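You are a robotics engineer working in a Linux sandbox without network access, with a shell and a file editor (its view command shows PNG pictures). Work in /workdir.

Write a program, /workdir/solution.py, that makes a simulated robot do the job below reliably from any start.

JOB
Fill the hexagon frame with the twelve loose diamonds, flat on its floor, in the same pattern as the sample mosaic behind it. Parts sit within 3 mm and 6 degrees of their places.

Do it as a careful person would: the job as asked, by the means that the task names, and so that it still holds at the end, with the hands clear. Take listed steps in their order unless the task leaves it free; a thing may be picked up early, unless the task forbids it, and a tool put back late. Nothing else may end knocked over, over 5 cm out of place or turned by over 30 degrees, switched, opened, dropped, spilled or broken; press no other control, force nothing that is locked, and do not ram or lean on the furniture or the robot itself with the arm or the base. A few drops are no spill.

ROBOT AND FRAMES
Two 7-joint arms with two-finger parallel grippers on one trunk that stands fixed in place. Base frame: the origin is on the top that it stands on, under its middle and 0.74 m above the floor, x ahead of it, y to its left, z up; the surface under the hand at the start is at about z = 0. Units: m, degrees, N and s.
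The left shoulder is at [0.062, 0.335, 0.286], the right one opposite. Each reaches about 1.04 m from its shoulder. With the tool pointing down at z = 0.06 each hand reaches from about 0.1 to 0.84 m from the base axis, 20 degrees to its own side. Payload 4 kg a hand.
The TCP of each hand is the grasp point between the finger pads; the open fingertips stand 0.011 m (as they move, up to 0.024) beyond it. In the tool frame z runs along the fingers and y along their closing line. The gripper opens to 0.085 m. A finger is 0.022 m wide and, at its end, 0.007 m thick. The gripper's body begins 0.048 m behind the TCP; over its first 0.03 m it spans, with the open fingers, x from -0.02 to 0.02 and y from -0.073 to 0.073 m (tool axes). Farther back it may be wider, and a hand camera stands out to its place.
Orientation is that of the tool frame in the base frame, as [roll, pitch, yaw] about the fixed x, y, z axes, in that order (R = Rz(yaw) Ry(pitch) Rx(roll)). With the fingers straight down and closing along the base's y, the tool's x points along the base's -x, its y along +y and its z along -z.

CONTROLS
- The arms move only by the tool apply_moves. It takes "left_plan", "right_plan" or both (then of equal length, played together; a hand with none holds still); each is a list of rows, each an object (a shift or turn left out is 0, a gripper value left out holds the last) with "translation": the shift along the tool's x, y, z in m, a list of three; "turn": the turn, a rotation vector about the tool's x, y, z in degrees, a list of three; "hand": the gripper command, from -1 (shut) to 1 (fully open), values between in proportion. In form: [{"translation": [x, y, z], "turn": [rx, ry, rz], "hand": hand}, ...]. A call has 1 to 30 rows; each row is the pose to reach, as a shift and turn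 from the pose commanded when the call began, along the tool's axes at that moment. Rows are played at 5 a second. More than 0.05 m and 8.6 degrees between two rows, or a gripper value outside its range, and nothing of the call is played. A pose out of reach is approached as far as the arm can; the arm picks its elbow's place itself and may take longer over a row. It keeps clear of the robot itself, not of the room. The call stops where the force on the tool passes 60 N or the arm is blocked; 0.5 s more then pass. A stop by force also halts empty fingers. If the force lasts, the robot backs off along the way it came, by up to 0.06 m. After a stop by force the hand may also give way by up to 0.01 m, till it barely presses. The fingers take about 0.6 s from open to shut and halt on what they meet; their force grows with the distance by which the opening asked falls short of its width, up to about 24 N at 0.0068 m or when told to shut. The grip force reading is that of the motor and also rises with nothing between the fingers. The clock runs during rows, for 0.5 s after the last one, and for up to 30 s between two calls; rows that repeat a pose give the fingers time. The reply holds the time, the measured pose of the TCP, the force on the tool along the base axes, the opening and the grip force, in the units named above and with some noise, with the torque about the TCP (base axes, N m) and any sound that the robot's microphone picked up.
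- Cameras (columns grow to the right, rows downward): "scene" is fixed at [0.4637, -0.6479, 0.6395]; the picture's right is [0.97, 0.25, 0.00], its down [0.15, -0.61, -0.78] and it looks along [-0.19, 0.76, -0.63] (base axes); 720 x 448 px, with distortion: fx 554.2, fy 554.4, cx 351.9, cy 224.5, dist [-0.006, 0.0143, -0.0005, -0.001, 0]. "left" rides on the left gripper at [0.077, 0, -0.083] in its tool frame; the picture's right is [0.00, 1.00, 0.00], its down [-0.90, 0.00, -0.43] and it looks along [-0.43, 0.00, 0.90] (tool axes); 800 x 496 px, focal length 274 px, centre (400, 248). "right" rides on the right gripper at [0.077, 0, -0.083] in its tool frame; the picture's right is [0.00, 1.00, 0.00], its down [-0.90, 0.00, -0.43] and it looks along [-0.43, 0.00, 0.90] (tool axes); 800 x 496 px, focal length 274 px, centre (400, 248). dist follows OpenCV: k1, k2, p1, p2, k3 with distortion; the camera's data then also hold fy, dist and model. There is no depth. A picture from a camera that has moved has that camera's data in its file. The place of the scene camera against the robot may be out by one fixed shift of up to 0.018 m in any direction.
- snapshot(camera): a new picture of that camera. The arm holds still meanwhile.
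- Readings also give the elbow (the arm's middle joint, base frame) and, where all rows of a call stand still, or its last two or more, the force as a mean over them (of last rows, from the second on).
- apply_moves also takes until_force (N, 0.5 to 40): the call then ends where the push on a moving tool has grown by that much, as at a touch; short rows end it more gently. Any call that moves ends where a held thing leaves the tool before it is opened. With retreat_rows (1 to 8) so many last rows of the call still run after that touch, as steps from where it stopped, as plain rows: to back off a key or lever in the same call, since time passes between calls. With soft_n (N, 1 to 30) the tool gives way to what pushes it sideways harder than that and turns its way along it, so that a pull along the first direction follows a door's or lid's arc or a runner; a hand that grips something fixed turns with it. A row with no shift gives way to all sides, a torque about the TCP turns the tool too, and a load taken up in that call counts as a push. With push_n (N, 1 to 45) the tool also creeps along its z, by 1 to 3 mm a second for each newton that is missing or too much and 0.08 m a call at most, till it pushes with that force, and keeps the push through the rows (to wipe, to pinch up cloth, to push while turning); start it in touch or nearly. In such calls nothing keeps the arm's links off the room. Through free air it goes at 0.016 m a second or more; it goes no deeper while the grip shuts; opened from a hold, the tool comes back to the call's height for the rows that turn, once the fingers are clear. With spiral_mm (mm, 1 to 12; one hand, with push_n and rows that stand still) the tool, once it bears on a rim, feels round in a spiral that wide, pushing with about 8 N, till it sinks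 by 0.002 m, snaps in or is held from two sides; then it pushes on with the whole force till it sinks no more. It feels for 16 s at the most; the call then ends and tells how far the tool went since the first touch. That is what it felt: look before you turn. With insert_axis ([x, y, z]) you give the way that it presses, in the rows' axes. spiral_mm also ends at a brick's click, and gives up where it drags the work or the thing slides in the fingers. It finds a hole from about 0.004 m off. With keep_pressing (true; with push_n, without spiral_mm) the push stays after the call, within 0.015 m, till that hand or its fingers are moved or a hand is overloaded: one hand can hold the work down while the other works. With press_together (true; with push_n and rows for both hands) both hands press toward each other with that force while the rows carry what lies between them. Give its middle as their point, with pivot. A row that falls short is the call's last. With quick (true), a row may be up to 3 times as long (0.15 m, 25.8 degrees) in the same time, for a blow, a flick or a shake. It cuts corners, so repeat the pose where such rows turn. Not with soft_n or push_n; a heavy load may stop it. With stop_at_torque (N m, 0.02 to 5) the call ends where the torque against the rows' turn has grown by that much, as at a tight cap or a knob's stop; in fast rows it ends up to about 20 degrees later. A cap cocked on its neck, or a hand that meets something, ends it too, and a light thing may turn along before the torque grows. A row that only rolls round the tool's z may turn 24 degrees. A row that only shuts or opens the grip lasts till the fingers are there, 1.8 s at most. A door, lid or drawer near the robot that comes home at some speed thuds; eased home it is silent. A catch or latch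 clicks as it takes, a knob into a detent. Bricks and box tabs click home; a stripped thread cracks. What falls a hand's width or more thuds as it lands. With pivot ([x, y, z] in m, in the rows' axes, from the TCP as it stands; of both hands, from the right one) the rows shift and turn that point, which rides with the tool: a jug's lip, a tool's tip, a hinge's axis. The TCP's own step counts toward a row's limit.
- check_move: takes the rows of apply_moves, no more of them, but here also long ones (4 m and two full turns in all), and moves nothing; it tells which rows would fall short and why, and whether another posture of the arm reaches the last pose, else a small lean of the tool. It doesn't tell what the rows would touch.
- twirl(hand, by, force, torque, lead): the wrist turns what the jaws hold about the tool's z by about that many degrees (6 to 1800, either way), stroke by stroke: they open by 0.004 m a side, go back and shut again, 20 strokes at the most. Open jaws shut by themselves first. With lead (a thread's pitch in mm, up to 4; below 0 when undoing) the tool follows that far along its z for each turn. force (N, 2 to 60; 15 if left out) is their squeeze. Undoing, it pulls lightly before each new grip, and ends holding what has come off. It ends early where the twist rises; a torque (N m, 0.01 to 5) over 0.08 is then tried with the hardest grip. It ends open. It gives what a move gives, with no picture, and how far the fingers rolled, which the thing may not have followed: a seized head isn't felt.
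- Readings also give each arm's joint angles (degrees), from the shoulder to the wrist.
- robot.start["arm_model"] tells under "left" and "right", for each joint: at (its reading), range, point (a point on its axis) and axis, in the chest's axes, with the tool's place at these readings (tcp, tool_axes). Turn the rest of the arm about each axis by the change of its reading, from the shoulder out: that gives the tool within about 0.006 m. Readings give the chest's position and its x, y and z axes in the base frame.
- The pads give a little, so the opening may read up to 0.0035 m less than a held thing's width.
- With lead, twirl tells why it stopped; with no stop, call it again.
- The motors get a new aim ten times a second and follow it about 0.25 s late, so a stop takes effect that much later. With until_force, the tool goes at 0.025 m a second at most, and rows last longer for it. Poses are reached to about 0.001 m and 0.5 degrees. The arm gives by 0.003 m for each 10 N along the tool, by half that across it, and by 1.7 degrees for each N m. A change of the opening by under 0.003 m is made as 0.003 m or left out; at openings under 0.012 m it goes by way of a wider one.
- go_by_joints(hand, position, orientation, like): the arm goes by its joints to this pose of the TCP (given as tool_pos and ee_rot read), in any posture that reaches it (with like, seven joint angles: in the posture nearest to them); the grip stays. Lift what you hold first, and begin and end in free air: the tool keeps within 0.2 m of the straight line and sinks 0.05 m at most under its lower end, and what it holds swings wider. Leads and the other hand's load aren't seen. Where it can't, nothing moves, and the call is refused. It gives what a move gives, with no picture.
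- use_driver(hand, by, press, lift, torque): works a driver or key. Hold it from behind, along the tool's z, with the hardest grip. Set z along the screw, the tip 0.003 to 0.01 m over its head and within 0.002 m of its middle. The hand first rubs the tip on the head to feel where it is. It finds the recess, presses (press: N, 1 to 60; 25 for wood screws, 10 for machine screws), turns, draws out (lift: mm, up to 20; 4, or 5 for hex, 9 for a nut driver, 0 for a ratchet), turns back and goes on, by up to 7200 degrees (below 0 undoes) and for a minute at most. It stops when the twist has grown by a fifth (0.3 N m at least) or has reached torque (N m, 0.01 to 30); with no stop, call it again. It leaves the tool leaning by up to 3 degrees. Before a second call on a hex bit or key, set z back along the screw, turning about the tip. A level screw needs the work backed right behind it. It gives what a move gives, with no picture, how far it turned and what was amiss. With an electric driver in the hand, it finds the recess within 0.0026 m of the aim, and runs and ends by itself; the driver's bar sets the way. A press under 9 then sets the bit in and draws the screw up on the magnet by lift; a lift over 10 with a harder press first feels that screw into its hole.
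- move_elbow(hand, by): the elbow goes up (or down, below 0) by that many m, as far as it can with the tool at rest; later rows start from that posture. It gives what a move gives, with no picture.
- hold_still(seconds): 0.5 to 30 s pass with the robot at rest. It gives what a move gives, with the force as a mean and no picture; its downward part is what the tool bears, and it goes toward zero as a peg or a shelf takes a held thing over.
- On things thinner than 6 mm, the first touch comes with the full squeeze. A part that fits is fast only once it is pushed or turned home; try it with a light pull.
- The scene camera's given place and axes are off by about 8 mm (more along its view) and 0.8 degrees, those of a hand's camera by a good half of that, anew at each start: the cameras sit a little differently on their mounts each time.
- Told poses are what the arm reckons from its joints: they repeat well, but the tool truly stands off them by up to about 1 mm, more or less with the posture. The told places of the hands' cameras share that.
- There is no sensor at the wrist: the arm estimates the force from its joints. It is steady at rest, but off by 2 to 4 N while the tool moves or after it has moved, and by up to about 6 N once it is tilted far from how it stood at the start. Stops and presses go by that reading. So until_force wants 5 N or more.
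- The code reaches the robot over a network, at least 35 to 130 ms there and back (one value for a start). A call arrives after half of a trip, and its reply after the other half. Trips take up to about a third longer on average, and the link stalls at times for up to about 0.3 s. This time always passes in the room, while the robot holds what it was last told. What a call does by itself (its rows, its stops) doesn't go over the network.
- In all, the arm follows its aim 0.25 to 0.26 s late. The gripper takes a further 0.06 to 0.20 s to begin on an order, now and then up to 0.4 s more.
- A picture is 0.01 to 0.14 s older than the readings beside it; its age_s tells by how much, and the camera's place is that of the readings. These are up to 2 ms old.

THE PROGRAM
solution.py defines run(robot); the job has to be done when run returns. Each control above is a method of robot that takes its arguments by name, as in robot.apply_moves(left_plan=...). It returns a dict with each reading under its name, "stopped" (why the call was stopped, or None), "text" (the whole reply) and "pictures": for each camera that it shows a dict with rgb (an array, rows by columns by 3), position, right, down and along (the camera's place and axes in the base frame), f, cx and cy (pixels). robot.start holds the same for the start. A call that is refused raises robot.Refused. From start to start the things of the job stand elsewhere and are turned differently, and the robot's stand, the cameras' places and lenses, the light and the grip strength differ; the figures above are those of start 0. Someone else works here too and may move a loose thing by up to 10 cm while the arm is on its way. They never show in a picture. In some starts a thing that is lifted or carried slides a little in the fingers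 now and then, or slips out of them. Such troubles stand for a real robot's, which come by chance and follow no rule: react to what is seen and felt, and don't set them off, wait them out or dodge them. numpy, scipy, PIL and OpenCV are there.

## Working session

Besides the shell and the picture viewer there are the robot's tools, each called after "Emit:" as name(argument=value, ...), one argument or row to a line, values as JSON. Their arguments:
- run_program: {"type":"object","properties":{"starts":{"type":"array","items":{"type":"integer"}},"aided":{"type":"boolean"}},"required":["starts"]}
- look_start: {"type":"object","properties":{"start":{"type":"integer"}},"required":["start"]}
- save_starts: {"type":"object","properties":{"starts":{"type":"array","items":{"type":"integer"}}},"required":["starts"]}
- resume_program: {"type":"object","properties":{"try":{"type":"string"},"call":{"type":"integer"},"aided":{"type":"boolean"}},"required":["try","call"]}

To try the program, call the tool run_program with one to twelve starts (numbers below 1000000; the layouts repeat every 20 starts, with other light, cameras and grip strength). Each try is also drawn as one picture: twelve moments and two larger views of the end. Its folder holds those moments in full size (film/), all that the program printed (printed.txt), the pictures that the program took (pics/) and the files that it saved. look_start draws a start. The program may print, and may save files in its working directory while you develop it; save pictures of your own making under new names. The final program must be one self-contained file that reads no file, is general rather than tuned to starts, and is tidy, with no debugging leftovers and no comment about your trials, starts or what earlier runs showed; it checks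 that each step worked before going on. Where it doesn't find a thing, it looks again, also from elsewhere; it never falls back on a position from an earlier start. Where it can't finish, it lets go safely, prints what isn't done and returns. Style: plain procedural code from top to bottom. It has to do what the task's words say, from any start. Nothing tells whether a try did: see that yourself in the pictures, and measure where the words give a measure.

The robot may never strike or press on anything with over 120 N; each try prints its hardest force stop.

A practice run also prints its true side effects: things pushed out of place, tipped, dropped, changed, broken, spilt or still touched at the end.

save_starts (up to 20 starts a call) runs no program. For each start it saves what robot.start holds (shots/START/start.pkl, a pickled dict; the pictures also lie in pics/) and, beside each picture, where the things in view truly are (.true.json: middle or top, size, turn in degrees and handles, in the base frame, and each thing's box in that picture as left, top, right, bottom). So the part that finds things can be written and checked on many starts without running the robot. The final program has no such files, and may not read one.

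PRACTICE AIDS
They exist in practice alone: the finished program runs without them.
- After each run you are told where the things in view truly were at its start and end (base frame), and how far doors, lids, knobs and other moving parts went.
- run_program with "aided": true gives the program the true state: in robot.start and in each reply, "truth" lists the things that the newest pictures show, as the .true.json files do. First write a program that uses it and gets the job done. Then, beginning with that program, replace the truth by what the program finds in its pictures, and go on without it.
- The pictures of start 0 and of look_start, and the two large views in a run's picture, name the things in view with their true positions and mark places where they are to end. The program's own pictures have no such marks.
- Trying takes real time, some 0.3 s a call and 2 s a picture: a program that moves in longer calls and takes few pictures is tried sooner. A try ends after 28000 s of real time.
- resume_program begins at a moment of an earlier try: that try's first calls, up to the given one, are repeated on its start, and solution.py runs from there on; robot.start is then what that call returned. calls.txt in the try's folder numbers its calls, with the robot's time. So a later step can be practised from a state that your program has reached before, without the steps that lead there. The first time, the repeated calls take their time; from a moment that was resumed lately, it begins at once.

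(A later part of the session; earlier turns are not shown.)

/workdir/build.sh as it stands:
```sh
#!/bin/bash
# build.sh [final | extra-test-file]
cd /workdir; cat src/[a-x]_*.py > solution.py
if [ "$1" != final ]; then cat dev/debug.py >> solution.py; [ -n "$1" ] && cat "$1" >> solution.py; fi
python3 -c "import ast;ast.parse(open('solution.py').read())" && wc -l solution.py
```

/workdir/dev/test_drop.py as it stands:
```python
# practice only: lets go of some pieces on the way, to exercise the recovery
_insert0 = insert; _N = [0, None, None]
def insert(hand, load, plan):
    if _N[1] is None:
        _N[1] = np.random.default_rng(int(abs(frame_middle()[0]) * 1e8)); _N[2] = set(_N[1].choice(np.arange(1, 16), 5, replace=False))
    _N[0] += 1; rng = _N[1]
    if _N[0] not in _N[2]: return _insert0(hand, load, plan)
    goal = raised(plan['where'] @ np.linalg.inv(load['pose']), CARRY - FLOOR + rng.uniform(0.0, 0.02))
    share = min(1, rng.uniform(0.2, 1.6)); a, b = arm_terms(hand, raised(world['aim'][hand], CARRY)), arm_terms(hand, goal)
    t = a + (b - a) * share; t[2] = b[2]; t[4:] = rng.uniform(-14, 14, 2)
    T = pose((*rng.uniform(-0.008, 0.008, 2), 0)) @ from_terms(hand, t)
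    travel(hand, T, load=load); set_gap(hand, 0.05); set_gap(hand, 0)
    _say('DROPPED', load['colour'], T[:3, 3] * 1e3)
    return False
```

Emit:
run_program(
  starts=[110,111,112,113,114,115,116,117,118,119],
)

```text
start 110: the program ran to its end; ended at 484 s after 322 calls; force stops 0; side effects: none; picture: runs/017_start110/film.png
truly, at the start (base frame, m): beige diamond middle [0.127, 0.081, 0.008], turned -48.0 degrees; beige diamond middle [0.17, -0.217, 0.008], turned -110.0 degrees; beige diamond middle [0.286, 0.264, 0.008], turned -65.0 degrees; beige diamond middle [0.15, 0.246, 0.008], turned -75.0 degrees; gold diamond middle [0.231, -0.149, 0.013], turned -83.0 degrees; gold diamond middle [0.325, -0.157, 0.013], turned -48.0 degrees; gold diamond middle [0.433, 0.15, 0.013], turned -154.0 degrees; gold diamond middle [0.386, -0.264, 0.013], turned -70.0 degrees; black diamond middle [0.387, 0.227, 0.017], turned -111.0 degrees; black diamond middle [0.147, -0.132, 0.017], turned -113.0 degrees; black diamond middle [0.135, -0.033, 0.017], turned -132.0 degrees; black diamond middle [0.272, 0.142, 0.017], turned -96.0 degrees; hexagon frame middle [0.285, -0.002, 0.011], turned -90.0 degrees; sample mosaic middle [0.548, -0.024, 0.068], turned -61.0 degrees; teal t-shirt middle [0.328, 0.612, 0.032], its own corners (two of the hem, then the upper outer ends) [[0.303, 0.584, 0.002], [0.313, 0.643, 0.001], [0.298, 0.702, 0.001], [0.372, 0.567, 0.001]], the middle of its top edge [0.343, 0.635, 0.061], 19% lying open
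truly, at the end (base frame, m): beige diamond middle [0.241, -0.027, 0.018], turned -60.0 degrees; beige diamond middle [0.271, 0.024, 0.018], turned -60.0 degrees; beige diamond middle [0.3, -0.028, 0.018], turned -60.0 degrees; beige diamond middle [0.329, 0.024, 0.018], turned -60.0 degrees; gold diamond middle [0.256, -0.002, 0.023], turned 0.0 degrees; gold diamond middle [0.314, -0.002, 0.023], turned 1.0 degrees; gold diamond middle [0.286, -0.053, 0.023], turned -180.0 degrees; gold diamond middle [0.286, 0.049, 0.023], turned 0.0 degrees; black diamond middle [0.271, -0.028, 0.027], turned -119.0 degrees; black diamond middle [0.241, 0.023, 0.027], turned -120.0 degrees; black diamond middle [0.3, 0.024, 0.027], turned -120.0 degrees; black diamond middle [0.33, -0.028, 0.027], turned -120.0 degrees; hexagon frame middle [0.285, -0.002, 0.011], turned -90.0 degrees; sample mosaic middle [0.548, -0.024, 0.068], turned -61.0 degrees; stamp holder middle [0.275, -0.622, 0.041], turned -90.0 degrees; letter s block middle [0.225, -0.482, 0.015], turned 5.0 degrees
The mosaic is complete.

start 111: the program ran to its end; ended at 454 s after 318 calls; force stops 0; side effects: none; picture: runs/017_start111/film.png
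truly, at the start (base frame, m): beige diamond middle [0.145, 0.048, 0.008], turned -95.0 degrees; beige diamond middle [0.302, -0.283, 0.008], turned -86.0 degrees; beige diamond middle [0.223, 0.171, 0.008], turned -73.0 degrees; beige diamond middle [0.37, 0.276, 0.008], turned 6.0 degrees; gold diamond middle [0.318, -0.139, 0.013], turned -113.0 degrees; gold diamond middle [0.407, -0.155, 0.013], turned -139.0 degrees; gold diamond middle [0.462, 0.134, 0.013], turned -69.0 degrees; gold diamond middle [0.421, -0.236, 0.013], turned -93.0 degrees; black diamond middle [0.531, 0.184, 0.017], turned -74.0 degrees; black diamond middle [0.142, -0.222, 0.017], turned -73.0 degrees; black diamond middle [0.234, -0.157, 0.017], turned -23.0 degrees; black diamond middle [0.326, 0.143, 0.017], turned -105.0 degrees; sample mosaic middle [0.567, -0.047, 0.068], turned -66.0 degrees; hexagon frame middle [0.335, -0.002, 0.011], turned -90.0 degrees; letter e block middle [0.335, -0.412, 0.015], turned -96.0 degrees; end stop middle [0.41, -0.447, 0.021], turned -90.0 degrees
truly, at the end (base frame, m): beige diamond middle [0.38, 0.025, 0.018], turned -60.0 degrees; beige diamond middle [0.32, 0.024, 0.018], turned -60.0 degrees; beige diamond middle [0.35, -0.027, 0.018], turned -60.0 degrees; beige diamond middle [0.291, -0.026, 0.018], turned -60.0 degrees; gold diamond middle [0.335, 0.05, 0.023], turned -180.0 degrees; gold diamond middle [0.365, -0.002, 0.023], turned -180.0 degrees; gold diamond middle [0.336, -0.053, 0.023], turned 0.0 degrees; gold diamond middle [0.306, -0.001, 0.023], turned 0.0 degrees; black diamond middle [0.321, -0.027, 0.027], turned -120.0 degrees; black diamond middle [0.291, 0.025, 0.027], turned -120.0 degrees; black diamond middle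 [0.35, 0.025, 0.027], turned 60.0 degrees; black diamond middle [0.38, -0.027, 0.027], turned -120.0 degrees; hexagon frame middle [0.335, -0.001, 0.011], turned -90.0 degrees; sample mosaic middle [0.567, -0.047, 0.068], turned -66.0 degrees; stamp holder middle [0.325, -0.622, 0.041], turned -90.0 degrees
The mosaic is complete.

start 112: the program ran to its end; ended at 433 s after 297 calls; force stops 0; side effects: none; picture: runs/017_start112/film.png
truly, at the start (base frame, m): beige diamond middle [0.132, 0.123, 0.008], turned -60.0 degrees; beige diamond middle [0.266, -0.178, 0.008], turned -103.0 degrees; beige diamond middle [0.254, 0.193, 0.008], turned -43.0 degrees; beige diamond middle [0.18, 0.209, 0.008], turned -86.0 degrees; gold diamond middle [0.469, 0.029, 0.013], turned -74.0 degrees; gold diamond middle [0.331, -0.101, 0.013], turned -94.0 degrees; gold diamond middle [0.419, 0.219, 0.013], turned -74.0 degrees; gold diamond middle [0.488, -0.163, 0.013], turned -59.0 degrees; black diamond middle [0.462, 0.299, 0.017], turned -105.0 degrees; black diamond middle [0.147, -0.144, 0.017], turned -65.0 degrees; black diamond middle [0.155, 0.024, 0.017], turned -69.0 degrees; black diamond middle [0.335, 0.198, 0.017], turned -111.0 degrees; hexagon frame middle [0.335, 0.048, 0.011], turned -90.0 degrees; sample mosaic middle [0.612, 0.046, 0.068], turned -75.0 degrees; teal t-shirt middle [0.378, 0.662, 0.032], its own corners (two of the hem, then the upper outer ends) [[0.352, 0.634, 0.002], [0.363, 0.693, 0.001], [0.348, 0.752, 0.001], [0.422, 0.617, 0.001]], the middle of its top edge [0.393, 0.685, 0.061], 19% lying open; letter e block middle [0.335, -0.362, 0.015], turned -96.0 degrees
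truly, at the end (base frame, m): beige diamond middle [0.38, 0.074, 0.018], turned -60.0 degrees; beige diamond middle [0.29, 0.023, 0.018], turned -61.0 degrees; beige diamond middle [0.35, 0.022, 0.018], turned -60.0 degrees; beige diamond middle [0.32, 0.074, 0.018], turned -60.0 degrees; gold diamond middle [0.365, 0.049, 0.023], turned 180.0 degrees; gold diamond middle [0.305, 0.049, 0.023], turned 0.0 degrees; gold diamond middle [0.335, 0.1, 0.023], turned -180.0 degrees; gold diamond middle [0.335, -0.003, 0.023], turned 0.0 degrees; black diamond middle [0.349, 0.075, 0.027], turned -120.0 degrees; black diamond middle [0.291, 0.074, 0.027], turned -120.0 degrees; black diamond middle [0.321, 0.023, 0.027], turned -120.0 degrees; black diamond middle [0.38, 0.023, 0.027], turned -120.0 degrees; hexagon frame middle [0.335, 0.048, 0.011], turned -90.0 degrees; sample mosaic middle [0.612, 0.046, 0.068], turned -75.0 degrees; stamp holder middle [0.325, -0.572, 0.041], turned -90.0 degrees
The mosaic is complete.

start 113: the program ran to its end; ended at 499 s after 339 calls; force stops 0; side effects: none; picture: runs/017_start113/film.png
truly, at the start (base frame, m): beige diamond middle [0.204, 0.179, 0.008], turned -68.0 degrees; beige diamond middle [0.22, -0.163, 0.008], turned -66.0 degrees; beige diamond middle [0.355, 0.309, 0.008], turned 83.0 degrees; beige diamond middle [0.231, 0.33, 0.008], turned 12.0 degrees; gold diamond middle [0.329, -0.109, 0.013], turned -88.0 degrees; gold diamond middle [0.466, -0.046, 0.013], turned -93.0 degrees; gold diamond middle [0.422, 0.215, 0.013], turned -38.0 degrees; gold diamond middle [0.445, -0.207, 0.013], turned -101.0 degrees; black diamond middle [0.416, 0.296, 0.017], turned -88.0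 degrees; black diamond middle [0.129, -0.143, 0.017], turned -87.0 degrees; black diamond middle [0.196, -0.065, 0.017], turned -124.0 degrees; black diamond middle [0.335, 0.186, 0.017], turned -120.0 degrees; hexagon frame middle [0.335, 0.048, 0.011], turned -90.0 degrees; teal t-shirt middle [0.378, 0.661, 0.032], its own corners (two of the hem, then the upper outer ends) [[0.353, 0.634, 0.002], [0.363, 0.693, 0.001], [0.348, 0.752, 0.001], [0.422, 0.617, 0.001]], the middle of its top edge [0.393, 0.685, 0.061], 19% lying open; sample mosaic middle [0.576, 0.177, 0.068], turned -61.0 degrees
truly, at the end (base frame, m): beige diamond middle [0.38, 0.074, 0.018], turned -60.0 degrees; beige diamond middle [0.291, 0.022, 0.018], turned -60.0 degrees; beige diamond middle [0.351, 0.023, 0.018], turned 120.0 degrees; beige diamond middle [0.321, 0.074, 0.018], turned 120.0 degrees; gold diamond middle [0.365, 0.048, 0.023], turned 179.0 degrees; gold diamond middle [0.336, -0.003, 0.023], turned 0.0 degrees; gold diamond middle [0.336, 0.1, 0.023], turned 0.0 degrees; gold diamond middle [0.306, 0.048, 0.023], turned 0.0 degrees; black diamond middle [0.351, 0.074, 0.027], turned -121.0 degrees; black diamond middle [0.291, 0.073, 0.027], turned -120.0 degrees; black diamond middle [0.321, 0.023, 0.027], turned -120.0 degrees; black diamond middle [0.38, 0.023, 0.027], turned -120.0 degrees; hexagon frame middle [0.335, 0.048, 0.011], turned -90.0 degrees; sample mosaic middle [0.576, 0.177, 0.068], turned -61.0 degrees; stamp holder middle [0.325, -0.572, 0.041], turned -90.0 degrees
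The mosaic is complete.

start 114: the program ran to its end; ended at 466 s after 311 calls; force stops 0; side effects: none; picture: runs/017_start114/film.png
truly, at the start (base frame, m): beige diamond middle [0.104, 0.076, 0.008], turned 40.0 degrees; beige diamond middle [0.34, -0.216, 0.008], turned -69.0 degrees; beige diamond middle [0.278, 0.188, 0.008], turned -86.0 degrees; beige diamond middle [0.191, 0.287, 0.008], turned -86.0 degrees; gold diamond middle [0.334, -0.086, 0.013], turned 12.0 degrees; gold diamond middle [0.458, -0.047, 0.013], turned -111.0 degrees; gold diamond middle [0.439, 0.207, 0.013], turned 60.0 degrees; gold diamond middle [0.419, -0.221, 0.013], turned -122.0 degrees; black diamond middle [0.433, 0.297, 0.017], turned -78.0 degrees; black diamond middle [0.19, -0.058, 0.017], turned -65.0 degrees; black diamond middle [0.256, -0.139, 0.017], turned -104.0 degrees; black diamond middle [0.345, 0.202, 0.017], turned -92.0 degrees; teal t-shirt middle [0.378, 0.661, 0.032], its own corners (two of the hem, then the upper outer ends) [[0.353, 0.634, 0.002], [0.363, 0.693, 0.001], [0.348, 0.752, 0.001], [0.422, 0.617, 0.001]], the middle of its top edge [0.393, 0.685, 0.061], 19% lying open; hexagon frame middle [0.335, 0.048, 0.011], turned -90.0 degrees; sample mosaic middle [0.6, -0.028, 0.068], turned -117.0 degrees
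truly, at the end (base frame, m): beige diamond middle [0.38, 0.074, 0.018], turned -60.0 degrees; beige diamond middle [0.35, 0.023, 0.018], turned -60.0 degrees; beige diamond middle [0.29, 0.023, 0.018], turned -60.0 degrees; beige diamond middle [0.32, 0.074, 0.018], turned -60.0 degrees; gold diamond middle [0.365, 0.049, 0.023], turned 0.0 degrees; gold diamond middle [0.306, 0.048, 0.023], turned -180.0 degrees; gold diamond middle [0.335, 0.1, 0.023], turned 0.0 degrees; gold diamond middle [0.335, -0.003, 0.023], turned 0.0 degrees; black diamond middle [0.291, 0.074, 0.027], turned -120.0 degrees; black diamond middle [0.38, 0.024, 0.027], turned -120.0 degrees; black diamond middle [0.35, 0.074, 0.027], turned -120.0 degrees; black diamond middle [0.321, 0.023, 0.027], turned -120.0 degrees; hexagon frame middle [0.335, 0.048, 0.011], turned -90.0 degrees; sample mosaic middle [0.6, -0.028, 0.068], turned -117.0 degrees; stamp holder middle [0.325, -0.572, 0.041], turned -90.0 degrees
The mosaic is complete.

start 115: the program ran to its end; ended at 497 s after 339 calls; force stops 0; side effects: none; picture: runs/017_start115/film.png
truly, at the start (base frame, m): beige diamond middle [0.141, 0.206, 0.008], turned 136.0 degrees; beige diamond middle [0.281, -0.054, 0.008], turned -60.0 degrees; beige diamond middle [0.337, 0.362, 0.008], turned -76.0 degrees; beige diamond middle [0.152, 0.287, 0.008], turned -111.0 degrees; gold diamond middle [0.211, -0.026, 0.013], turned -83.0 degrees; gold diamond middle [0.378, -0.047, 0.013], turned -128.0 degrees; gold diamond middle [0.425, 0.24, 0.013], turned -59.0 degrees; gold diamond middle [0.474, -0.075, 0.013], turned -124.0 degrees; black diamond middle [0.407, 0.333, 0.017], turned -129.0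 degrees; black diamond middle [0.193, -0.11, 0.017], turned -1.0 degrees; black diamond middle [0.194, 0.069, 0.017], turned -131.0 degrees; black diamond middle [0.341, 0.243, 0.017], turned -112.0 degrees; sample mosaic middle [0.581, 0.22, 0.068], turned -125.0 degrees; hexagon frame middle [0.335, 0.098, 0.011], turned -90.0 degrees; teal t-shirt middle [0.378, 0.712, 0.032], its own corners (two of the hem, then the upper outer ends) [[0.352, 0.684, 0.002], [0.363, 0.743, 0.001], [0.348, 0.802, 0.001], [0.422, 0.667, 0.001]], the middle of its top edge [0.393, 0.735, 0.061], 19% lying open
truly, at the end (base frame, m): beige diamond middle [0.38, 0.124, 0.018], turned 120.0 degrees; beige diamond middle [0.351, 0.073, 0.018], turned -60.0 degrees; beige diamond middle [0.291, 0.072, 0.018], turned -60.0 degrees; beige diamond middle [0.32, 0.124, 0.018], turned -60.0 degrees; gold diamond middle [0.306, 0.099, 0.023], turned 0.0 degrees; gold diamond middle [0.336, 0.048, 0.023], turned 180.0 degrees; gold diamond middle [0.335, 0.149, 0.023], turned 0.0 degrees; gold diamond middle [0.365, 0.099, 0.023], turned -179.0 degrees; black diamond middle [0.291, 0.125, 0.027], turned -120.0 degrees; black diamond middle [0.351, 0.125, 0.027], turned 60.0 degrees; black diamond middle [0.32, 0.073, 0.027], turned -120.0 degrees; black diamond middle [0.38, 0.074, 0.027], turned -120.0 degrees; hexagon frame middle [0.335, 0.098, 0.011], turned -90.0 degrees; sample mosaic middle [0.581, 0.22, 0.068], turned -125.0 degrees; stamp holder middle [0.325, -0.522, 0.041], turned -90.0 degrees
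The mosaic is complete.

start 116: the program ran to its end; ended at 452 s after 304 calls; force stops 0; side effects: none; picture: runs/017_start116/film.png
truly, at the start (base frame, m): beige diamond middle [0.139, 0.168, 0.008], turned -53.0 degrees; beige diamond middle [0.368, -0.103, 0.008], turned -66.0 degrees; beige diamond middle [0.272, 0.352, 0.008], turned -102.0 degrees; beige diamond middle [0.184, 0.329, 0.008], turned -80.0 degrees; gold diamond middle [0.189, -0.066, 0.013], turned -98.0 degrees; gold diamond middle [0.299, -0.05, 0.013], turned -102.0 degrees; gold diamond middle [0.362, 0.231, 0.013], turned 90.0 degrees; gold diamond middle [0.443, -0.114, 0.013], turned -76.0 degrees; black diamond middle [0.378, 0.312, 0.017], turned -88.0 degrees; black diamond middle [0.126, -0.03, 0.017], turned -114.0 degrees; black diamond middle [0.113, 0.078, 0.017], turned -88.0 degrees; black diamond middle [0.281, 0.24, 0.017], turned -106.0 degrees; teal t-shirt middle [0.328, 0.711, 0.032], its own corners (two of the hem, then the upper outer ends) [[0.303, 0.684, 0.002], [0.313, 0.743, 0.001], [0.298, 0.802, 0.001], [0.372, 0.667, 0.001]], the middle of its top edge [0.343, 0.735, 0.061], 19% lying open; sample mosaic middle [0.522, 0.113, 0.068], turned -115.0 degrees; hexagon frame middle [0.285, 0.098, 0.011], turned -90.0 degrees
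truly, at the end (base frame, m): beige diamond middle [0.241, 0.073, 0.018], turned -60.0 degrees; beige diamond middle [0.3, 0.073, 0.018], turned -60.0 degrees; beige diamond middle [0.33, 0.124, 0.018], turned -60.0 degrees; beige diamond middle [0.27, 0.124, 0.018], turned -61.0 degrees; gold diamond middle [0.286, 0.047, 0.023], turned -180.0 degrees; gold diamond middle [0.256, 0.099, 0.023], turned 0.0 degrees; gold diamond middle [0.286, 0.15, 0.023], turned 0.0 degrees; gold diamond middle [0.316, 0.099, 0.023], turned 0.0 degrees; black diamond middle [0.3, 0.124, 0.027], turned -120.0 degrees; black diamond middle [0.271, 0.073, 0.027], turned -120.0 degrees; black diamond middle [0.241, 0.125, 0.027], turned -120.0 degrees; black diamond middle [0.33, 0.073, 0.027], turned -120.0 degrees; hexagon frame middle [0.285, 0.098, 0.011], turned -90.0 degrees; sample mosaic middle [0.522, 0.113, 0.068], turned -115.0 degrees; stamp holder middle [0.275, -0.522, 0.041], turned -90.0 degrees
The mosaic is complete.

start 117: the program ran to its end; ended at 436 s after 299 calls; force stops 0; side effects: none; picture: runs/017_start117/film.png
truly, at the start (base frame, m): beige diamond middle [0.111, 0.082, 0.008], turned -85.0 degrees; beige diamond middle [0.272, -0.184, 0.008], turned 87.0 degrees; beige diamond middle [0.289, 0.276, 0.008], turned 65.0 degrees; beige diamond middle [0.167, 0.266, 0.008], turned -123.0 degrees; gold diamond middle [0.21, -0.166, 0.013], turned -107.0 degrees; gold diamond middle [0.341, -0.138, 0.013], turned -143.0 degrees; gold diamond middle [0.356, 0.146, 0.013], turned -69.0 degrees; gold diamond middle [0.448, -0.246, 0.013], turned -67.0 degrees; black diamond middle [0.46, 0.199, 0.017], turned -118.0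 degrees; black diamond middle [0.143, -0.208, 0.017], turned -94.0 degrees; black diamond middle [0.128, -0.061, 0.017], turned -70.0 degrees; black diamond middle [0.282, 0.142, 0.017], turned -110.0 degrees; sample mosaic middle [0.545, -0.037, 0.068], turned -73.0 degrees; hexagon frame middle [0.285, -0.002, 0.011], turned -90.0 degrees; teal t-shirt middle [0.328, 0.612, 0.032], its own corners (two of the hem, then the upper outer ends) [[0.303, 0.584, 0.002], [0.313, 0.643, 0.001], [0.298, 0.702, 0.001], [0.372, 0.567, 0.001]], the middle of its top edge [0.343, 0.635, 0.061], 19% lying open
truly, at the end (base frame, m): beige diamond middle [0.33, 0.024, 0.018], turned -60.0 degrees; beige diamond middle [0.3, -0.027, 0.018], turned 120.0 degrees; beige diamond middle [0.24, -0.028, 0.018], turned 120.0 degrees; beige diamond middle [0.271, 0.023, 0.018], turned 120.0 degrees; gold diamond middle [0.285, 0.05, 0.023], turned 0.0 degrees; gold diamond middle [0.316, -0.002, 0.023], turned -180.0 degrees; gold diamond middle [0.256, -0.002, 0.023], turned 0.0 degrees; gold diamond middle [0.285, -0.054, 0.023], turned 0.0 degrees; black diamond middle [0.33, -0.027, 0.027], turned -120.0 degrees; black diamond middle [0.241, 0.024, 0.027], turned -120.0 degrees; black diamond middle [0.301, 0.023, 0.027], turned -120.0 degrees; black diamond middle [0.271, -0.028, 0.027], turned -120.0 degrees; hexagon frame middle [0.285, -0.002, 0.011], turned -90.0 degrees; sample mosaic middle [0.545, -0.037, 0.068], turned -73.0 degrees; stamp holder middle [0.275, -0.622, 0.041], turned -90.0 degrees; letter s block middle [0.225, -0.482, 0.015], turned 5.0 degrees
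The mosaic is complete.

start 118: the program ran to its end; ended at 475 s after 308 calls; force stops 0; side effects: none; picture: runs/017_start118/film.png
truly, at the start (base frame, m): beige diamond middle [0.145, 0.081, 0.008], turned -74.0 degrees; beige diamond middle [0.273, -0.162, 0.008], turned -77.0 degrees; beige diamond middle [0.427, 0.295, 0.008], turned -74.0 degrees; beige diamond middle [0.164, 0.223, 0.008], turned -114.0 degrees; gold diamond middle [0.349, -0.101, 0.013], turned -106.0 degrees; gold diamond middle [0.427, -0.086, 0.013], turned -137.0 degrees; gold diamond middle [0.469, 0.175, 0.013], turned -75.0 degrees; gold diamond middle [0.444, -0.173, 0.013], turned 3.0 degrees; black diamond middle [0.515, 0.283, 0.017], turned -130.0 degrees; black diamond middle [0.173, -0.106, 0.017], turned -79.0 degrees; black diamond middle [0.174, -0.002, 0.017], turned 20.0 degrees; black diamond middle [0.339, 0.183, 0.017], turned -112.0 degrees; hexagon frame middle [0.335, 0.048, 0.011], turned -90.0 degrees; sample mosaic middle [0.567, -0.011, 0.068], turned -85.0 degrees; teal t-shirt middle [0.378, 0.661, 0.032], its own corners (two of the hem, then the upper outer ends) [[0.353, 0.634, 0.002], [0.363, 0.693, 0.001], [0.348, 0.752, 0.001], [0.422, 0.617, 0.001]], the middle of its top edge [0.393, 0.685, 0.061], 19% lying open
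truly, at the end (base frame, m): beige diamond middle [0.291, 0.023, 0.018], turned -60.0 degrees; beige diamond middle [0.35, 0.023, 0.018], turned -60.0 degrees; beige diamond middle [0.38, 0.074, 0.018], turned -60.0 degrees; beige diamond middle [0.321, 0.074, 0.018], turned -60.0 degrees; gold diamond middle [0.306, 0.049, 0.023], turned 0.0 degrees; gold diamond middle [0.366, 0.049, 0.023], turned 180.0 degrees; gold diamond middle [0.336, 0.1, 0.023], turned 180.0 degrees; gold diamond middle [0.336, -0.003, 0.023], turned 0.0 degrees; black diamond middle [0.291, 0.074, 0.027], turned -120.0 degrees; black diamond middle [0.351, 0.074, 0.027], turned -120.0 degrees; black diamond middle [0.321, 0.023, 0.027], turned 60.0 degrees; black diamond middle [0.38, 0.023, 0.027], turned -119.0 degrees; hexagon frame middle [0.335, 0.048, 0.011], turned -90.0 degrees; sample mosaic middle [0.567, -0.011, 0.068], turned -85.0 degrees; stamp holder middle [0.325, -0.572, 0.041], turned -90.0 degrees
The mosaic is complete.

start 119: the program ran to its end; ended at 428 s after 297 calls; force stops 0; side effects: none; picture: runs/017_start119/film.png
truly, at the start (base frame, m): beige diamond middle [0.113, 0.079, 0.008], turned -49.0 degrees; beige diamond middle [0.353, -0.26, 0.008], turned -64.0 degrees; beige diamond middle [0.29, 0.252, 0.008], turned -96.0 degrees; beige diamond middle [0.173, 0.169, 0.008], turned -96.0 degrees; gold diamond middle [0.245, -0.15, 0.013], turned -109.0 degrees; gold diamond middle [0.332, -0.153, 0.013], turned -101.0 degrees; gold diamond middle [0.354, 0.132, 0.013], turned -169.0 degrees; gold diamond middle [0.462, -0.238, 0.013], turned -97.0 degrees; black diamond middle [0.39, 0.222, 0.017], turned -129.0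 degrees; black diamond middle [0.175, -0.261, 0.017], turned -120.0 degrees; black diamond middle [0.138, -0.11, 0.017], turned -102.0 degrees; black diamond middle [0.284, 0.145, 0.017], turned -105.0 degrees; sample mosaic middle [0.532, 0.036, 0.068], turned -70.0 degrees; hexagon frame middle [0.285, -0.002, 0.011], turned -90.0 degrees; end stop middle [0.36, -0.447, 0.021], turned -90.0 degrees
truly, at the end (base frame, m): beige diamond middle [0.329, 0.024, 0.018], turned -60.0 degrees; beige diamond middle [0.3, -0.027, 0.018], turned -60.0 degrees; beige diamond middle [0.241, -0.027, 0.018], turned -60.0 degrees; beige diamond middle [0.271, 0.024, 0.018], turned -60.0 degrees; gold diamond middle [0.285, 0.05, 0.023], turned -180.0 degrees; gold diamond middle [0.315, -0.002, 0.023], turned -180.0 degrees; gold diamond middle [0.285, -0.053, 0.023], turned -180.0 degrees; gold diamond middle [0.255, -0.002, 0.023], turned 0.0 degrees; black diamond middle [0.271, -0.026, 0.027], turned -120.0 degrees; black diamond middle [0.242, 0.024, 0.027], turned -120.0 degrees; black diamond middle [0.3, 0.025, 0.027], turned -120.0 degrees; black diamond middle [0.33, -0.027, 0.027], turned -120.0 degrees; hexagon frame middle [0.285, -0.002, 0.011], turned -90.0 degrees; sample mosaic middle [0.532, 0.036, 0.068], turned -70.0 degrees; stamp holder middle [0.275, -0.622, 0.041], turned -90.0 degrees; letter s block middle [0.225, -0.482, 0.015], turned 5.0 degrees
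The mosaic is complete.
```

```bash
cd /workdir; ./build.sh dev/test_drop.py; for r in runs/017_*; do echo $r $(grep -c snapshot $r/calls.txt) $(grep -c go_by_joints $r/calls.txt); done
```

```text
1527 solution.py
runs/017_start110 77 4
runs/017_start111 77 4
runs/017_start112 71 4
runs/017_start113 80 6
runs/017_start114 77 4
runs/017_start115 78 6
runs/017_start116 71 4
runs/017_start117 71 4
runs/017_start118 71 6
runs/017_start119 71 4
```

Emit:
run_program(
  starts=[120,121,122,123,124,126,127,130],
)

```text
start 120: the program ran to its end; ended at 818 s after 517 calls; force stops 0; side effects: none; picture: runs/018_start120/film.png
truly, at the start (base frame, m): beige diamond middle [0.117, 0.172, 0.008], turned -91.0 degrees; beige diamond middle [0.288, -0.21, 0.008], turned -61.0 degrees; beige diamond middle [0.352, 0.324, 0.008], turned -89.0 degrees; beige diamond middle [0.265, 0.336, 0.008], turned -70.0 degrees; gold diamond middle [0.263, -0.099, 0.013], turned 85.0 degrees; gold diamond middle [0.363, -0.089, 0.013], turned -114.0 degrees; gold diamond middle [0.351, 0.247, 0.013], turned -103.0 degrees; gold diamond middle [0.368, -0.222, 0.013], turned -110.0 degrees; black diamond middle [0.431, 0.268, 0.017], turned -109.0 degrees; black diamond middle [0.178, -0.228, 0.017], turned -86.0 degrees; black diamond middle [0.123, -0.056, 0.017], turned -120.0 degrees; black diamond middle [0.287, 0.185, 0.017], turned -103.0 degrees; sample mosaic middle [0.503, -0.001, 0.068], turned -102.0 degrees; teal t-shirt middle [0.328, 0.661, 0.032], its own corners (two of the hem, then the upper outer ends) [[0.303, 0.634, 0.002], [0.313, 0.693, 0.001], [0.298, 0.752, 0.001], [0.372, 0.617, 0.001]], the middle of its top edge [0.343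, 0.685, 0.061], 19% lying open; hexagon frame middle [0.285, 0.048, 0.011], turned -90.0 degrees
truly, at the end (base frame, m): beige diamond middle [0.27, 0.074, 0.018], turned -60.0 degrees; beige diamond middle [0.3, 0.023, 0.018], turned 120.0 degrees; beige diamond middle [0.241, 0.022, 0.018], turned -59.0 degrees; beige diamond middle [0.33, 0.075, 0.018], turned -59.0 degrees; gold diamond middle [0.286, -0.002, 0.023], turned 0.0 degrees; gold diamond middle [0.256, 0.048, 0.023], turned 0.0 degrees; gold diamond middle [0.285, 0.1, 0.023], turned -180.0 degrees; gold diamond middle [0.316, 0.048, 0.023], turned 1.0 degrees; black diamond middle [0.301, 0.073, 0.027], turned -120.0 degrees; black diamond middle [0.241, 0.073, 0.027], turned -120.0 degrees; black diamond middle [0.271, 0.023, 0.027], turned -120.0 degrees; black diamond middle [0.33, 0.023, 0.027], turned -120.0 degrees; hexagon frame middle [0.285, 0.048, 0.011], turned -90.0 degrees; sample mosaic middle [0.503, -0.001, 0.068], turned -102.0 degrees; stamp holder middle [0.275, -0.572, 0.041], turned -90.0 degrees
The mosaic is complete.
cpu 120 pics 122 {'FAILED': 0, 'SLID': 0, 'left the tool': 0, 'stock': 9, 'SEEK': 0, 'bring_in': 3, 'order False': 0, 'HIGH': 0}

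start 121: the program ran to its end; ended at 915 s after 565 calls; force stops 0; side effects: none; picture: runs/018_start121/film.png
truly, at the start (base frame, m): beige diamond middle [0.248, 0.146, 0.008], turned 105.0 degrees; beige diamond middle [0.296, -0.271, 0.008], turned -50.0 degrees; beige diamond middle [0.34, 0.249, 0.008], turned -80.0 degrees; beige diamond middle [0.279, 0.279, 0.008], turned -91.0 degrees; gold diamond middle [0.247, -0.15, 0.013], turned -103.0 degrees; gold diamond middle [0.384, -0.136, 0.013], turned 4.0 degrees; gold diamond middle [0.395, 0.149, 0.013], turned -70.0 degrees; gold diamond middle [0.395, -0.209, 0.013], turned -17.0 degrees; black diamond middle [0.451, 0.236, 0.017], turned 146.0 degrees; black diamond middle [0.174, -0.247, 0.017], turned -76.0 degrees; black diamond middle [0.135, -0.089, 0.017], turned -105.0 degrees; black diamond middle [0.155, 0.091, 0.017], turned -92.0 degrees; sample mosaic middle [0.549, -0.024, 0.068], turned -95.0 degrees; hexagon frame middle [0.285, -0.002, 0.011], turned -90.0 degrees; teal t-shirt middle [0.328, 0.612, 0.032], its own corners (two of the hem, then the upper outer ends) [[0.303, 0.584, 0.002], [0.313, 0.643, 0.001], [0.298, 0.702, 0.001], [0.372, 0.567, 0.001]], the middle of its top edge [0.343, 0.635, 0.061], 19% lying open
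truly, at the end (base frame, m): beige diamond middle [0.3, -0.028, 0.018], turned 120.0 degrees; beige diamond middle [0.27, 0.024, 0.018], turned -60.0 degrees; beige diamond middle [0.24, -0.027, 0.018], turned -61.0 degrees; beige diamond middle [0.329, 0.024, 0.018], turned -60.0 degrees; gold diamond middle [0.285, 0.05, 0.023], turned -180.0 degrees; gold diamond middle [0.255, -0.002, 0.023], turned -1.0 degrees; gold diamond middle [0.315, -0.003, 0.023], turned 0.0 degrees; gold diamond middle [0.286, -0.053, 0.023], turned 0.0 degrees; black diamond middle [0.271, -0.028, 0.027], turned -121.0 degrees; black diamond middle [0.3, 0.025, 0.027], turned 60.0 degrees; black diamond middle [0.24, 0.024, 0.027], turned 60.0 degrees; black diamond middle [0.33, -0.027, 0.027], turned -120.0 degrees; hexagon frame middle [0.285, -0.001, 0.011], turned -90.0 degrees; sample mosaic middle [0.549, -0.024, 0.068], turned -95.0 degrees; teal t-shirt middle [0.328, 0.612, 0.032], its own corners (two of the hem, then the upper outer ends) [[0.303, 0.584, 0.002], [0.313, 0.643, 0.001], [0.298, 0.702, 0.001], [0.372, 0.567, 0.001]], the middle of its top edge [0.343, 0.635, 0.061], 19% lying open
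The mosaic is complete.
cpu 360 pics 137 {'FAILED': 0, 'SLID': 2, 'left the tool': 0, 'stock': 11, 'SEEK': 0, 'bring_in': 2, 'order False': 0, 'HIGH': 0}

start 122: the program ran to its end; ended at 842 s after 538 calls; force stops 0; side effects: none; picture: runs/018_start122/film.png
truly, at the start (base frame, m): beige diamond middle [0.17, 0.123, 0.008], turned -82.0 degrees; beige diamond middle [0.366, -0.269, 0.008], turned -59.0 degrees; beige diamond middle [0.301, 0.276, 0.008], turned -52.0 degrees; beige diamond middle [0.089, 0.171, 0.008], turned -86.0 degrees; gold diamond middle [0.412, -0.063, 0.013], turned -124.0 degrees; gold diamond middle [0.394, -0.164, 0.013], turned -109.0 degrees; gold diamond middle [0.359, 0.186, 0.013], turned -76.0 degrees; gold diamond middle [0.229, -0.285, 0.013], turned -97.0 degrees; black diamond middle [0.435, 0.163, 0.017], turned -76.0 degrees; black diamond middle [0.117, -0.112, 0.017], turned -61.0 degrees; black diamond middle [0.218, -0.133, 0.017], turned -110.0 degrees; black diamond middle [0.291, 0.142, 0.017], turned -100.0 degrees; hexagon frame middle [0.285, -0.002, 0.011], turned -90.0 degrees; sample mosaic middle [0.553, -0.015, 0.068], turned -102.0 degrees; teal t-shirt middle [0.328, 0.612, 0.032], its own corners (two of the hem, then the upper outer ends) [[0.303, 0.584, 0.002], [0.313, 0.643, 0.001], [0.298, 0.702, 0.001], [0.372, 0.567, 0.001]], the middle of its top edge [0.343, 0.635, 0.061], 19% lying open
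truly, at the end (base frame, m): beige diamond middle [0.33, 0.024, 0.018], turned -60.0 degrees; beige diamond middle [0.3, -0.027, 0.018], turned -60.0 degrees; beige diamond middle [0.24, -0.027, 0.018], turned -60.0 degrees; beige diamond middle [0.27, 0.025, 0.018], turned -61.0 degrees; gold diamond middle [0.286, 0.05, 0.023], turned 0.0 degrees; gold diamond middle [0.315, -0.002, 0.023], turned 0.0 degrees; gold diamond middle [0.286, -0.053, 0.023], turned -179.0 degrees; gold diamond middle [0.256, -0.001, 0.023], turned 180.0 degrees; black diamond middle [0.33, -0.028, 0.027], turned -121.0 degrees; black diamond middle [0.241, 0.023, 0.027], turned 60.0 degrees; black diamond middle [0.27, -0.027, 0.027], turned -120.0 degrees; black diamond middle [0.3, 0.024, 0.027], turned 59.0 degrees; hexagon frame middle [0.285, -0.002, 0.011], turned -90.0 degrees; sample mosaic middle [0.553, -0.015, 0.068], turned -102.0 degrees; stamp holder middle [0.275, -0.622, 0.041], turned -90.0 degrees; letter s block middle [0.225, -0.482, 0.015], turned 5.0 degrees
The mosaic is complete.
cpu 124 pics 130 {'FAILED': 0, 'SLID': 1, 'left the tool': 0, 'stock': 10, 'SEEK': 0, 'bring_in': 1, 'order False': 0, 'HIGH': 0}

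start 123: the program ran to its end; ended at 700 s after 494 calls; force stops 0; side effects: none; picture: runs/018_start123/film.png
truly, at the start (base frame, m): beige diamond middle [0.163, 0.095, 0.008], turned -61.0 degrees; beige diamond middle [0.345, -0.179, 0.008], turned -77.0 degrees; beige diamond middle [0.288, 0.27, 0.008], turned -32.0 degrees; beige diamond middle [0.159, 0.231, 0.008], turned -83.0 degrees; gold diamond middle [0.24, -0.144, 0.013], turned -118.0 degrees; gold diamond middle [0.421, -0.119, 0.013], turned -6.0 degrees; gold diamond middle [0.389, 0.133, 0.013], turned -65.0 degrees; gold diamond middle [0.432, -0.199, 0.013], turned 159.0 degrees; black diamond middle [0.393, 0.248, 0.017], turned -91.0 degrees; black diamond middle [0.128, -0.194, 0.017], turned 28.0 degrees; black diamond middle [0.161, -0.103, 0.017], turned -71.0 degrees; black diamond middle [0.281, 0.146, 0.017], turned -102.0 degrees; hexagon frame middle [0.285, -0.002, 0.011], turned -90.0 degrees; sample mosaic middle [0.529, 0.063, 0.068], turned -72.0 degrees; teal t-shirt middle [0.328, 0.611, 0.032], its own corners (two of the hem, then the upper outer ends) [[0.303, 0.584, 0.002], [0.313, 0.643, 0.001], [0.298, 0.702, 0.001], [0.372, 0.567, 0.001]], the middle of its top edge [0.343, 0.635, 0.061], 19% lying open
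truly, at the end (base frame, m): beige diamond middle [0.271, 0.024, 0.018], turned -60.0 degrees; beige diamond middle [0.3, -0.028, 0.018], turned -59.0 degrees; beige diamond middle [0.24, -0.028, 0.018], turned -60.0 degrees; beige diamond middle [0.33, 0.024, 0.018], turned -60.0 degrees; gold diamond middle [0.285, 0.05, 0.023], turned -180.0 degrees; gold diamond middle [0.315, -0.003, 0.023], turned 1.0 degrees; gold diamond middle [0.286, -0.053, 0.023], turned 0.0 degrees; gold diamond middle [0.255, -0.002, 0.023], turned 179.0 degrees; black diamond middle [0.27, -0.027, 0.027], turned -121.0 degrees; black diamond middle [0.241, 0.024, 0.027], turned 60.0 degrees; black diamond middle [0.301, 0.023, 0.027], turned -120.0 degrees; black diamond middle [0.33, -0.028, 0.027], turned -120.0 degrees; hexagon frame middle [0.285, -0.002, 0.011], turned -90.0 degrees; sample mosaic middle [0.529, 0.063, 0.068], turned -72.0 degrees; stamp holder middle [0.275, -0.622, 0.041], turned -90.0 degrees; letter s block middle [0.225, -0.482, 0.015], turned 5.0 degrees
The mosaic is complete.
cpu 109 pics 122 {'FAILED': 0, 'SLID': 2, 'left the tool': 0, 'stock': 10, 'SEEK': 0, 'bring_in': 1, 'order False': 1, 'HIGH': 0}

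start 124: the program ran to its end; ended at 949 s after 628 calls; force stops 0; side effects: none; picture: runs/018_start124/film.png
truly, at the start (base frame, m): beige diamond middle [0.211, 0.116, 0.008], turned -91.0 degrees; beige diamond middle [0.419, -0.267, 0.008], turned -96.0 degrees; beige diamond middle [0.375, 0.236, 0.008], turned -41.0 degrees; beige diamond middle [0.215, 0.269, 0.008], turned 98.0 degrees; gold diamond middle [0.288, -0.141, 0.013], turned -86.0 degrees; gold diamond middle [0.343, -0.154, 0.013], turned -87.0 degrees; gold diamond middle [0.447, 0.137, 0.013], turned -86.0 degrees; gold diamond middle [0.438, -0.173, 0.013], turned -87.0 degrees; black diamond middle [0.477, 0.236, 0.017], turned -131.0 degrees; black diamond middle [0.192, -0.237, 0.017], turned 115.0 degrees; black diamond middle [0.179, -0.091, 0.017], turned -81.0 degrees; black diamond middle [0.335, 0.148, 0.017], turned -111.0 degrees; sample mosaic middle [0.584, -0.061, 0.068], turned -95.0 degrees; hexagon frame middle [0.335, -0.002, 0.011], turned -90.0 degrees; letter e block middle [0.335, -0.412, 0.015], turned -96.0 degrees; end stop middle [0.41, -0.447, 0.021], turned -90.0 degrees
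truly, at the end (base frame, m): beige diamond middle [0.29, -0.028, 0.018], turned -61.0 degrees; beige diamond middle [0.35, -0.028, 0.018], turned 120.0 degrees; beige diamond middle [0.38, 0.024, 0.018], turned -60.0 degrees; beige diamond middle [0.32, 0.024, 0.018], turned 121.0 degrees; gold diamond middle [0.306, -0.002, 0.023], turned -180.0 degrees; gold diamond middle [0.335, 0.049, 0.023], turned -180.0 degrees; gold diamond middle [0.366, -0.002, 0.023], turned 0.0 degrees; gold diamond middle [0.336, -0.053, 0.023], turned -180.0 degrees; black diamond middle [0.35, 0.024, 0.027], turned -120.0 degrees; black diamond middle [0.291, 0.023, 0.027], turned 60.0 degrees; black diamond middle [0.32, -0.027, 0.027], turned -120.0 degrees; black diamond middle [0.379, -0.028, 0.027], turned -120.0 degrees; hexagon frame middle [0.335, -0.002, 0.011], turned -90.0 degrees; sample mosaic middle [0.584, -0.061, 0.068], turned -95.0 degrees; stamp holder middle [0.325, -0.622, 0.041], turned -90.0 degrees
The mosaic is complete.
cpu 184 pics 153 {'FAILED': 1, 'SLID': 0, 'left the tool': 1, 'stock': 13, 'SEEK': 0, 'bring_in': 1, 'order False': 0, 'HIGH': 0}

start 126: the program ran to its end; ended at 957 s after 589 calls; force stops 0; side effects: none; picture: runs/018_start126/film.png
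truly, at the start (base frame, m): beige diamond middle [0.079, 0.095, 0.008], turned -90.0 degrees; beige diamond middle [0.272, -0.179, 0.008], turned -85.0 degrees; beige diamond middle [0.31, 0.323, 0.008], turned -96.0 degrees; beige diamond middle [0.145, 0.25, 0.008], turned -59.0 degrees; gold diamond middle [0.274, -0.102, 0.013], turned -95.0 degrees; gold diamond middle [0.387, -0.105, 0.013], turned -93.0 degrees; gold diamond middle [0.395, 0.14, 0.013], turned -84.0 degrees; gold diamond middle [0.4, -0.203, 0.013], turned -115.0 degrees; black diamond middle [0.439, 0.26, 0.017], turned -114.0 degrees; black diamond middle [0.075, -0.11, 0.017], turned 9.0 degrees; black diamond middle [0.192, -0.091, 0.017], turned -62.0 degrees; black diamond middle [0.276, 0.188, 0.017], turned -108.0 degrees; sample mosaic middle [0.538, -0.008, 0.068], turned -98.0 degrees; hexagon frame middle [0.285, 0.048, 0.011], turned -90.0 degrees; teal t-shirt middle [0.328, 0.661, 0.032], its own corners (two of the hem, then the upper outer ends) [[0.303, 0.634, 0.002], [0.313, 0.693, 0.001], [0.298, 0.752, 0.001], [0.372, 0.617, 0.001]], the middle of its top edge [0.343, 0.685, 0.061], 19% lying open
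truly, at the end (base frame, m): beige diamond middle [0.33, 0.074, 0.018], turned -60.0 degrees; beige diamond middle [0.301, 0.023, 0.018], turned -60.0 degrees; beige diamond middle [0.242, 0.022, 0.018], turned -60.0 degrees; beige diamond middle [0.271, 0.075, 0.018], turned -60.0 degrees; gold diamond middle [0.285, 0.1, 0.023], turned 0.0 degrees; gold diamond middle [0.316, 0.048, 0.023], turned -179.0 degrees; gold diamond middle [0.285, -0.003, 0.023], turned 0.0 degrees; gold diamond middle [0.255, 0.048, 0.023], turned -1.0 degrees; black diamond middle [0.241, 0.075, 0.027], turned -120.0 degrees; black diamond middle [0.3, 0.074, 0.027], turned 60.0 degrees; black diamond middle [0.271, 0.023, 0.027], turned -120.0 degrees; black diamond middle [0.33, 0.023, 0.027], turned -120.0 degrees; hexagon frame middle [0.285, 0.048, 0.011], turned -90.0 degrees; sample mosaic middle [0.538, -0.008, 0.068], turned -98.0 degrees; teal t-shirt middle [0.328, 0.661, 0.032], its own corners (two of the hem, then the upper outer ends) [[0.303, 0.634, 0.002], [0.313, 0.693, 0.001], [0.298, 0.752, 0.001], [0.372, 0.617, 0.001]], the middle of its top edge [0.343, 0.685, 0.061], 19% lying open
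The mosaic is complete.
cpu 419 pics 143 {'FAILED': 1, 'SLID': 5, 'left the tool': 0, 'stock': 12, 'SEEK': 0, 'bring_in': 2, 'order False': 0, 'HIGH': 0}

start 127: the program ran to its end; ended at 1391 s after 726 calls; force stops 0; side effects: none; picture: runs/018_start127/film.png
truly, at the start (base frame, m): beige diamond middle [0.086, 0.078, 0.008], turned -67.0 degrees; beige diamond middle [0.196, -0.224, 0.008], turned 67.0 degrees; beige diamond middle [0.289, 0.248, 0.008], turned -77.0 degrees; beige diamond middle [0.2, 0.168, 0.008], turned -114.0 degrees; gold diamond middle [0.212, -0.143, 0.013], turned -85.0 degrees; gold diamond middle [0.455, -0.121, 0.013], turned -15.0 degrees; gold diamond middle [0.406, 0.165, 0.013], turned -67.0 degrees; gold diamond middle [0.451, -0.226, 0.013], turned -81.0 degrees; black diamond middle [0.478, 0.155, 0.017], turned -69.0 degrees; black diamond middle [0.114, -0.211, 0.017], turned 127.0 degrees; black diamond middle [0.121, -0.06, 0.017], turned -76.0 degrees; black diamond middle [0.289, 0.131, 0.017], turned -118.0 degrees; sample mosaic middle [0.49, 0.014, 0.068], turned -84.0 degrees; hexagon frame middle [0.285, -0.002, 0.011], turned -90.0 degrees; end stop middle [0.36, -0.447, 0.021], turned -90.0 degrees; letter e block middle [0.285, -0.412, 0.015], turned -96.0 degrees
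truly, at the end (base frame, m): beige diamond middle [0.33, 0.024, 0.018], turned 119.0 degrees; beige diamond middle [0.24, -0.027, 0.018], turned 119.0 degrees; beige diamond middle [0.3, -0.026, 0.018], turned -61.0 degrees; beige diamond middle [0.271, 0.025, 0.018], turned 121.0 degrees; gold diamond middle [0.286, 0.05, 0.023], turned 180.0 degrees; gold diamond middle [0.255, -0.001, 0.023], turned 1.0 degrees; gold diamond middle [0.284, -0.053, 0.023], turned 179.0 degrees; gold diamond middle [0.315, -0.001, 0.023], turned -1.0 degrees; black diamond middle [0.269, -0.026, 0.027], turned -122.0 degrees; black diamond middle [0.241, 0.025, 0.027], turned -120.0 degrees; black diamond middle [0.3, 0.024, 0.027], turned -120.0 degrees; black diamond middle [0.33, -0.028, 0.027], turned -121.0 degrees; hexagon frame middle [0.285, -0.002, 0.011], turned -91.0 degrees; sample mosaic middle [0.49, 0.014, 0.068], turned -84.0 degrees; stamp holder middle [0.275, -0.622, 0.041], turned -90.0 degrees; letter s block middle [0.225, -0.482, 0.015], turned 5.0 degrees
The mosaic is complete.
cpu 858 pics 182 {'FAILED': 8, 'SLID': 2, 'left the tool': 0, 'stock': 20, 'SEEK': 0, 'bring_in': 3, 'order False': 1, 'HIGH': 0}

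start 130: the program ran to its end; ended at 977 s after 597 calls; force stops 0; side effects: none; picture: runs/018_start130/film.png
truly, at the start (base frame, m): beige diamond middle [0.127, 0.081, 0.008], turned -49.0 degrees; beige diamond middle [0.17, -0.217, 0.008], turned -110.0 degrees; beige diamond middle [0.286, 0.264, 0.008], turned -65.0 degrees; beige diamond middle [0.15, 0.246, 0.008], turned -75.0 degrees; gold diamond middle [0.231, -0.149, 0.013], turned -83.0 degrees; gold diamond middle [0.325, -0.158, 0.013], turned -48.0 degrees; gold diamond middle [0.433, 0.15, 0.013], turned -154.0 degrees; gold diamond middle [0.386, -0.264, 0.013], turned -70.0 degrees; black diamond middle [0.387, 0.227, 0.017], turned -111.0 degrees; black diamond middle [0.147, -0.132, 0.017], turned -113.0 degrees; black diamond middle [0.135, -0.033, 0.017], turned -133.0 degrees; black diamond middle [0.272, 0.142, 0.017], turned -96.0 degrees; hexagon frame middle [0.285, -0.002, 0.011], turned -90.0 degrees; sample mosaic middle [0.548, -0.024, 0.068], turned -61.0 degrees; teal t-shirt middle [0.328, 0.611, 0.032], its own corners (two of the hem, then the upper outer ends) [[0.303, 0.584, 0.002], [0.313, 0.643, 0.001], [0.298, 0.702, 0.001], [0.372, 0.567, 0.001]], the middle of its top edge [0.343, 0.635, 0.061], 19% lying open
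truly, at the end (base frame, m): beige diamond middle [0.24, -0.027, 0.018], turned -60.0 degrees; beige diamond middle [0.271, 0.025, 0.018], turned -60.0 degrees; beige diamond middle [0.3, -0.027, 0.018], turned -60.0 degrees; beige diamond middle [0.33, 0.024, 0.018], turned -60.0 degrees; gold diamond middle [0.316, -0.002, 0.023], turned 0.0 degrees; gold diamond middle [0.286, -0.053, 0.023], turned 1.0 degrees; gold diamond middle [0.286, 0.05, 0.023], turned 179.0 degrees; gold diamond middle [0.257, -0.002, 0.023], turned 0.0 degrees; black diamond middle [0.301, 0.023, 0.027], turned -120.0 degrees; black diamond middle [0.271, -0.027, 0.027], turned -120.0 degrees; black diamond middle [0.241, 0.023, 0.027], turned 60.0 degrees; black diamond middle [0.33, -0.027, 0.027], turned -120.0 degrees; hexagon frame middle [0.285, -0.002, 0.011], turned -90.0 degrees; sample mosaic middle [0.548, -0.024, 0.068], turned -61.0 degrees; stamp holder middle [0.275, -0.622, 0.041], turned -90.0 degrees; letter s block middle [0.225, -0.482, 0.015], turned 5.0 degrees
The mosaic is complete.
cpu 139 pics 143 {'FAILED': 0, 'SLID': 2, 'left the tool': 0, 'stock': 12, 'SEEK': 0, 'bring_in': 3, 'order False': 0, 'HIGH': 0}
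```

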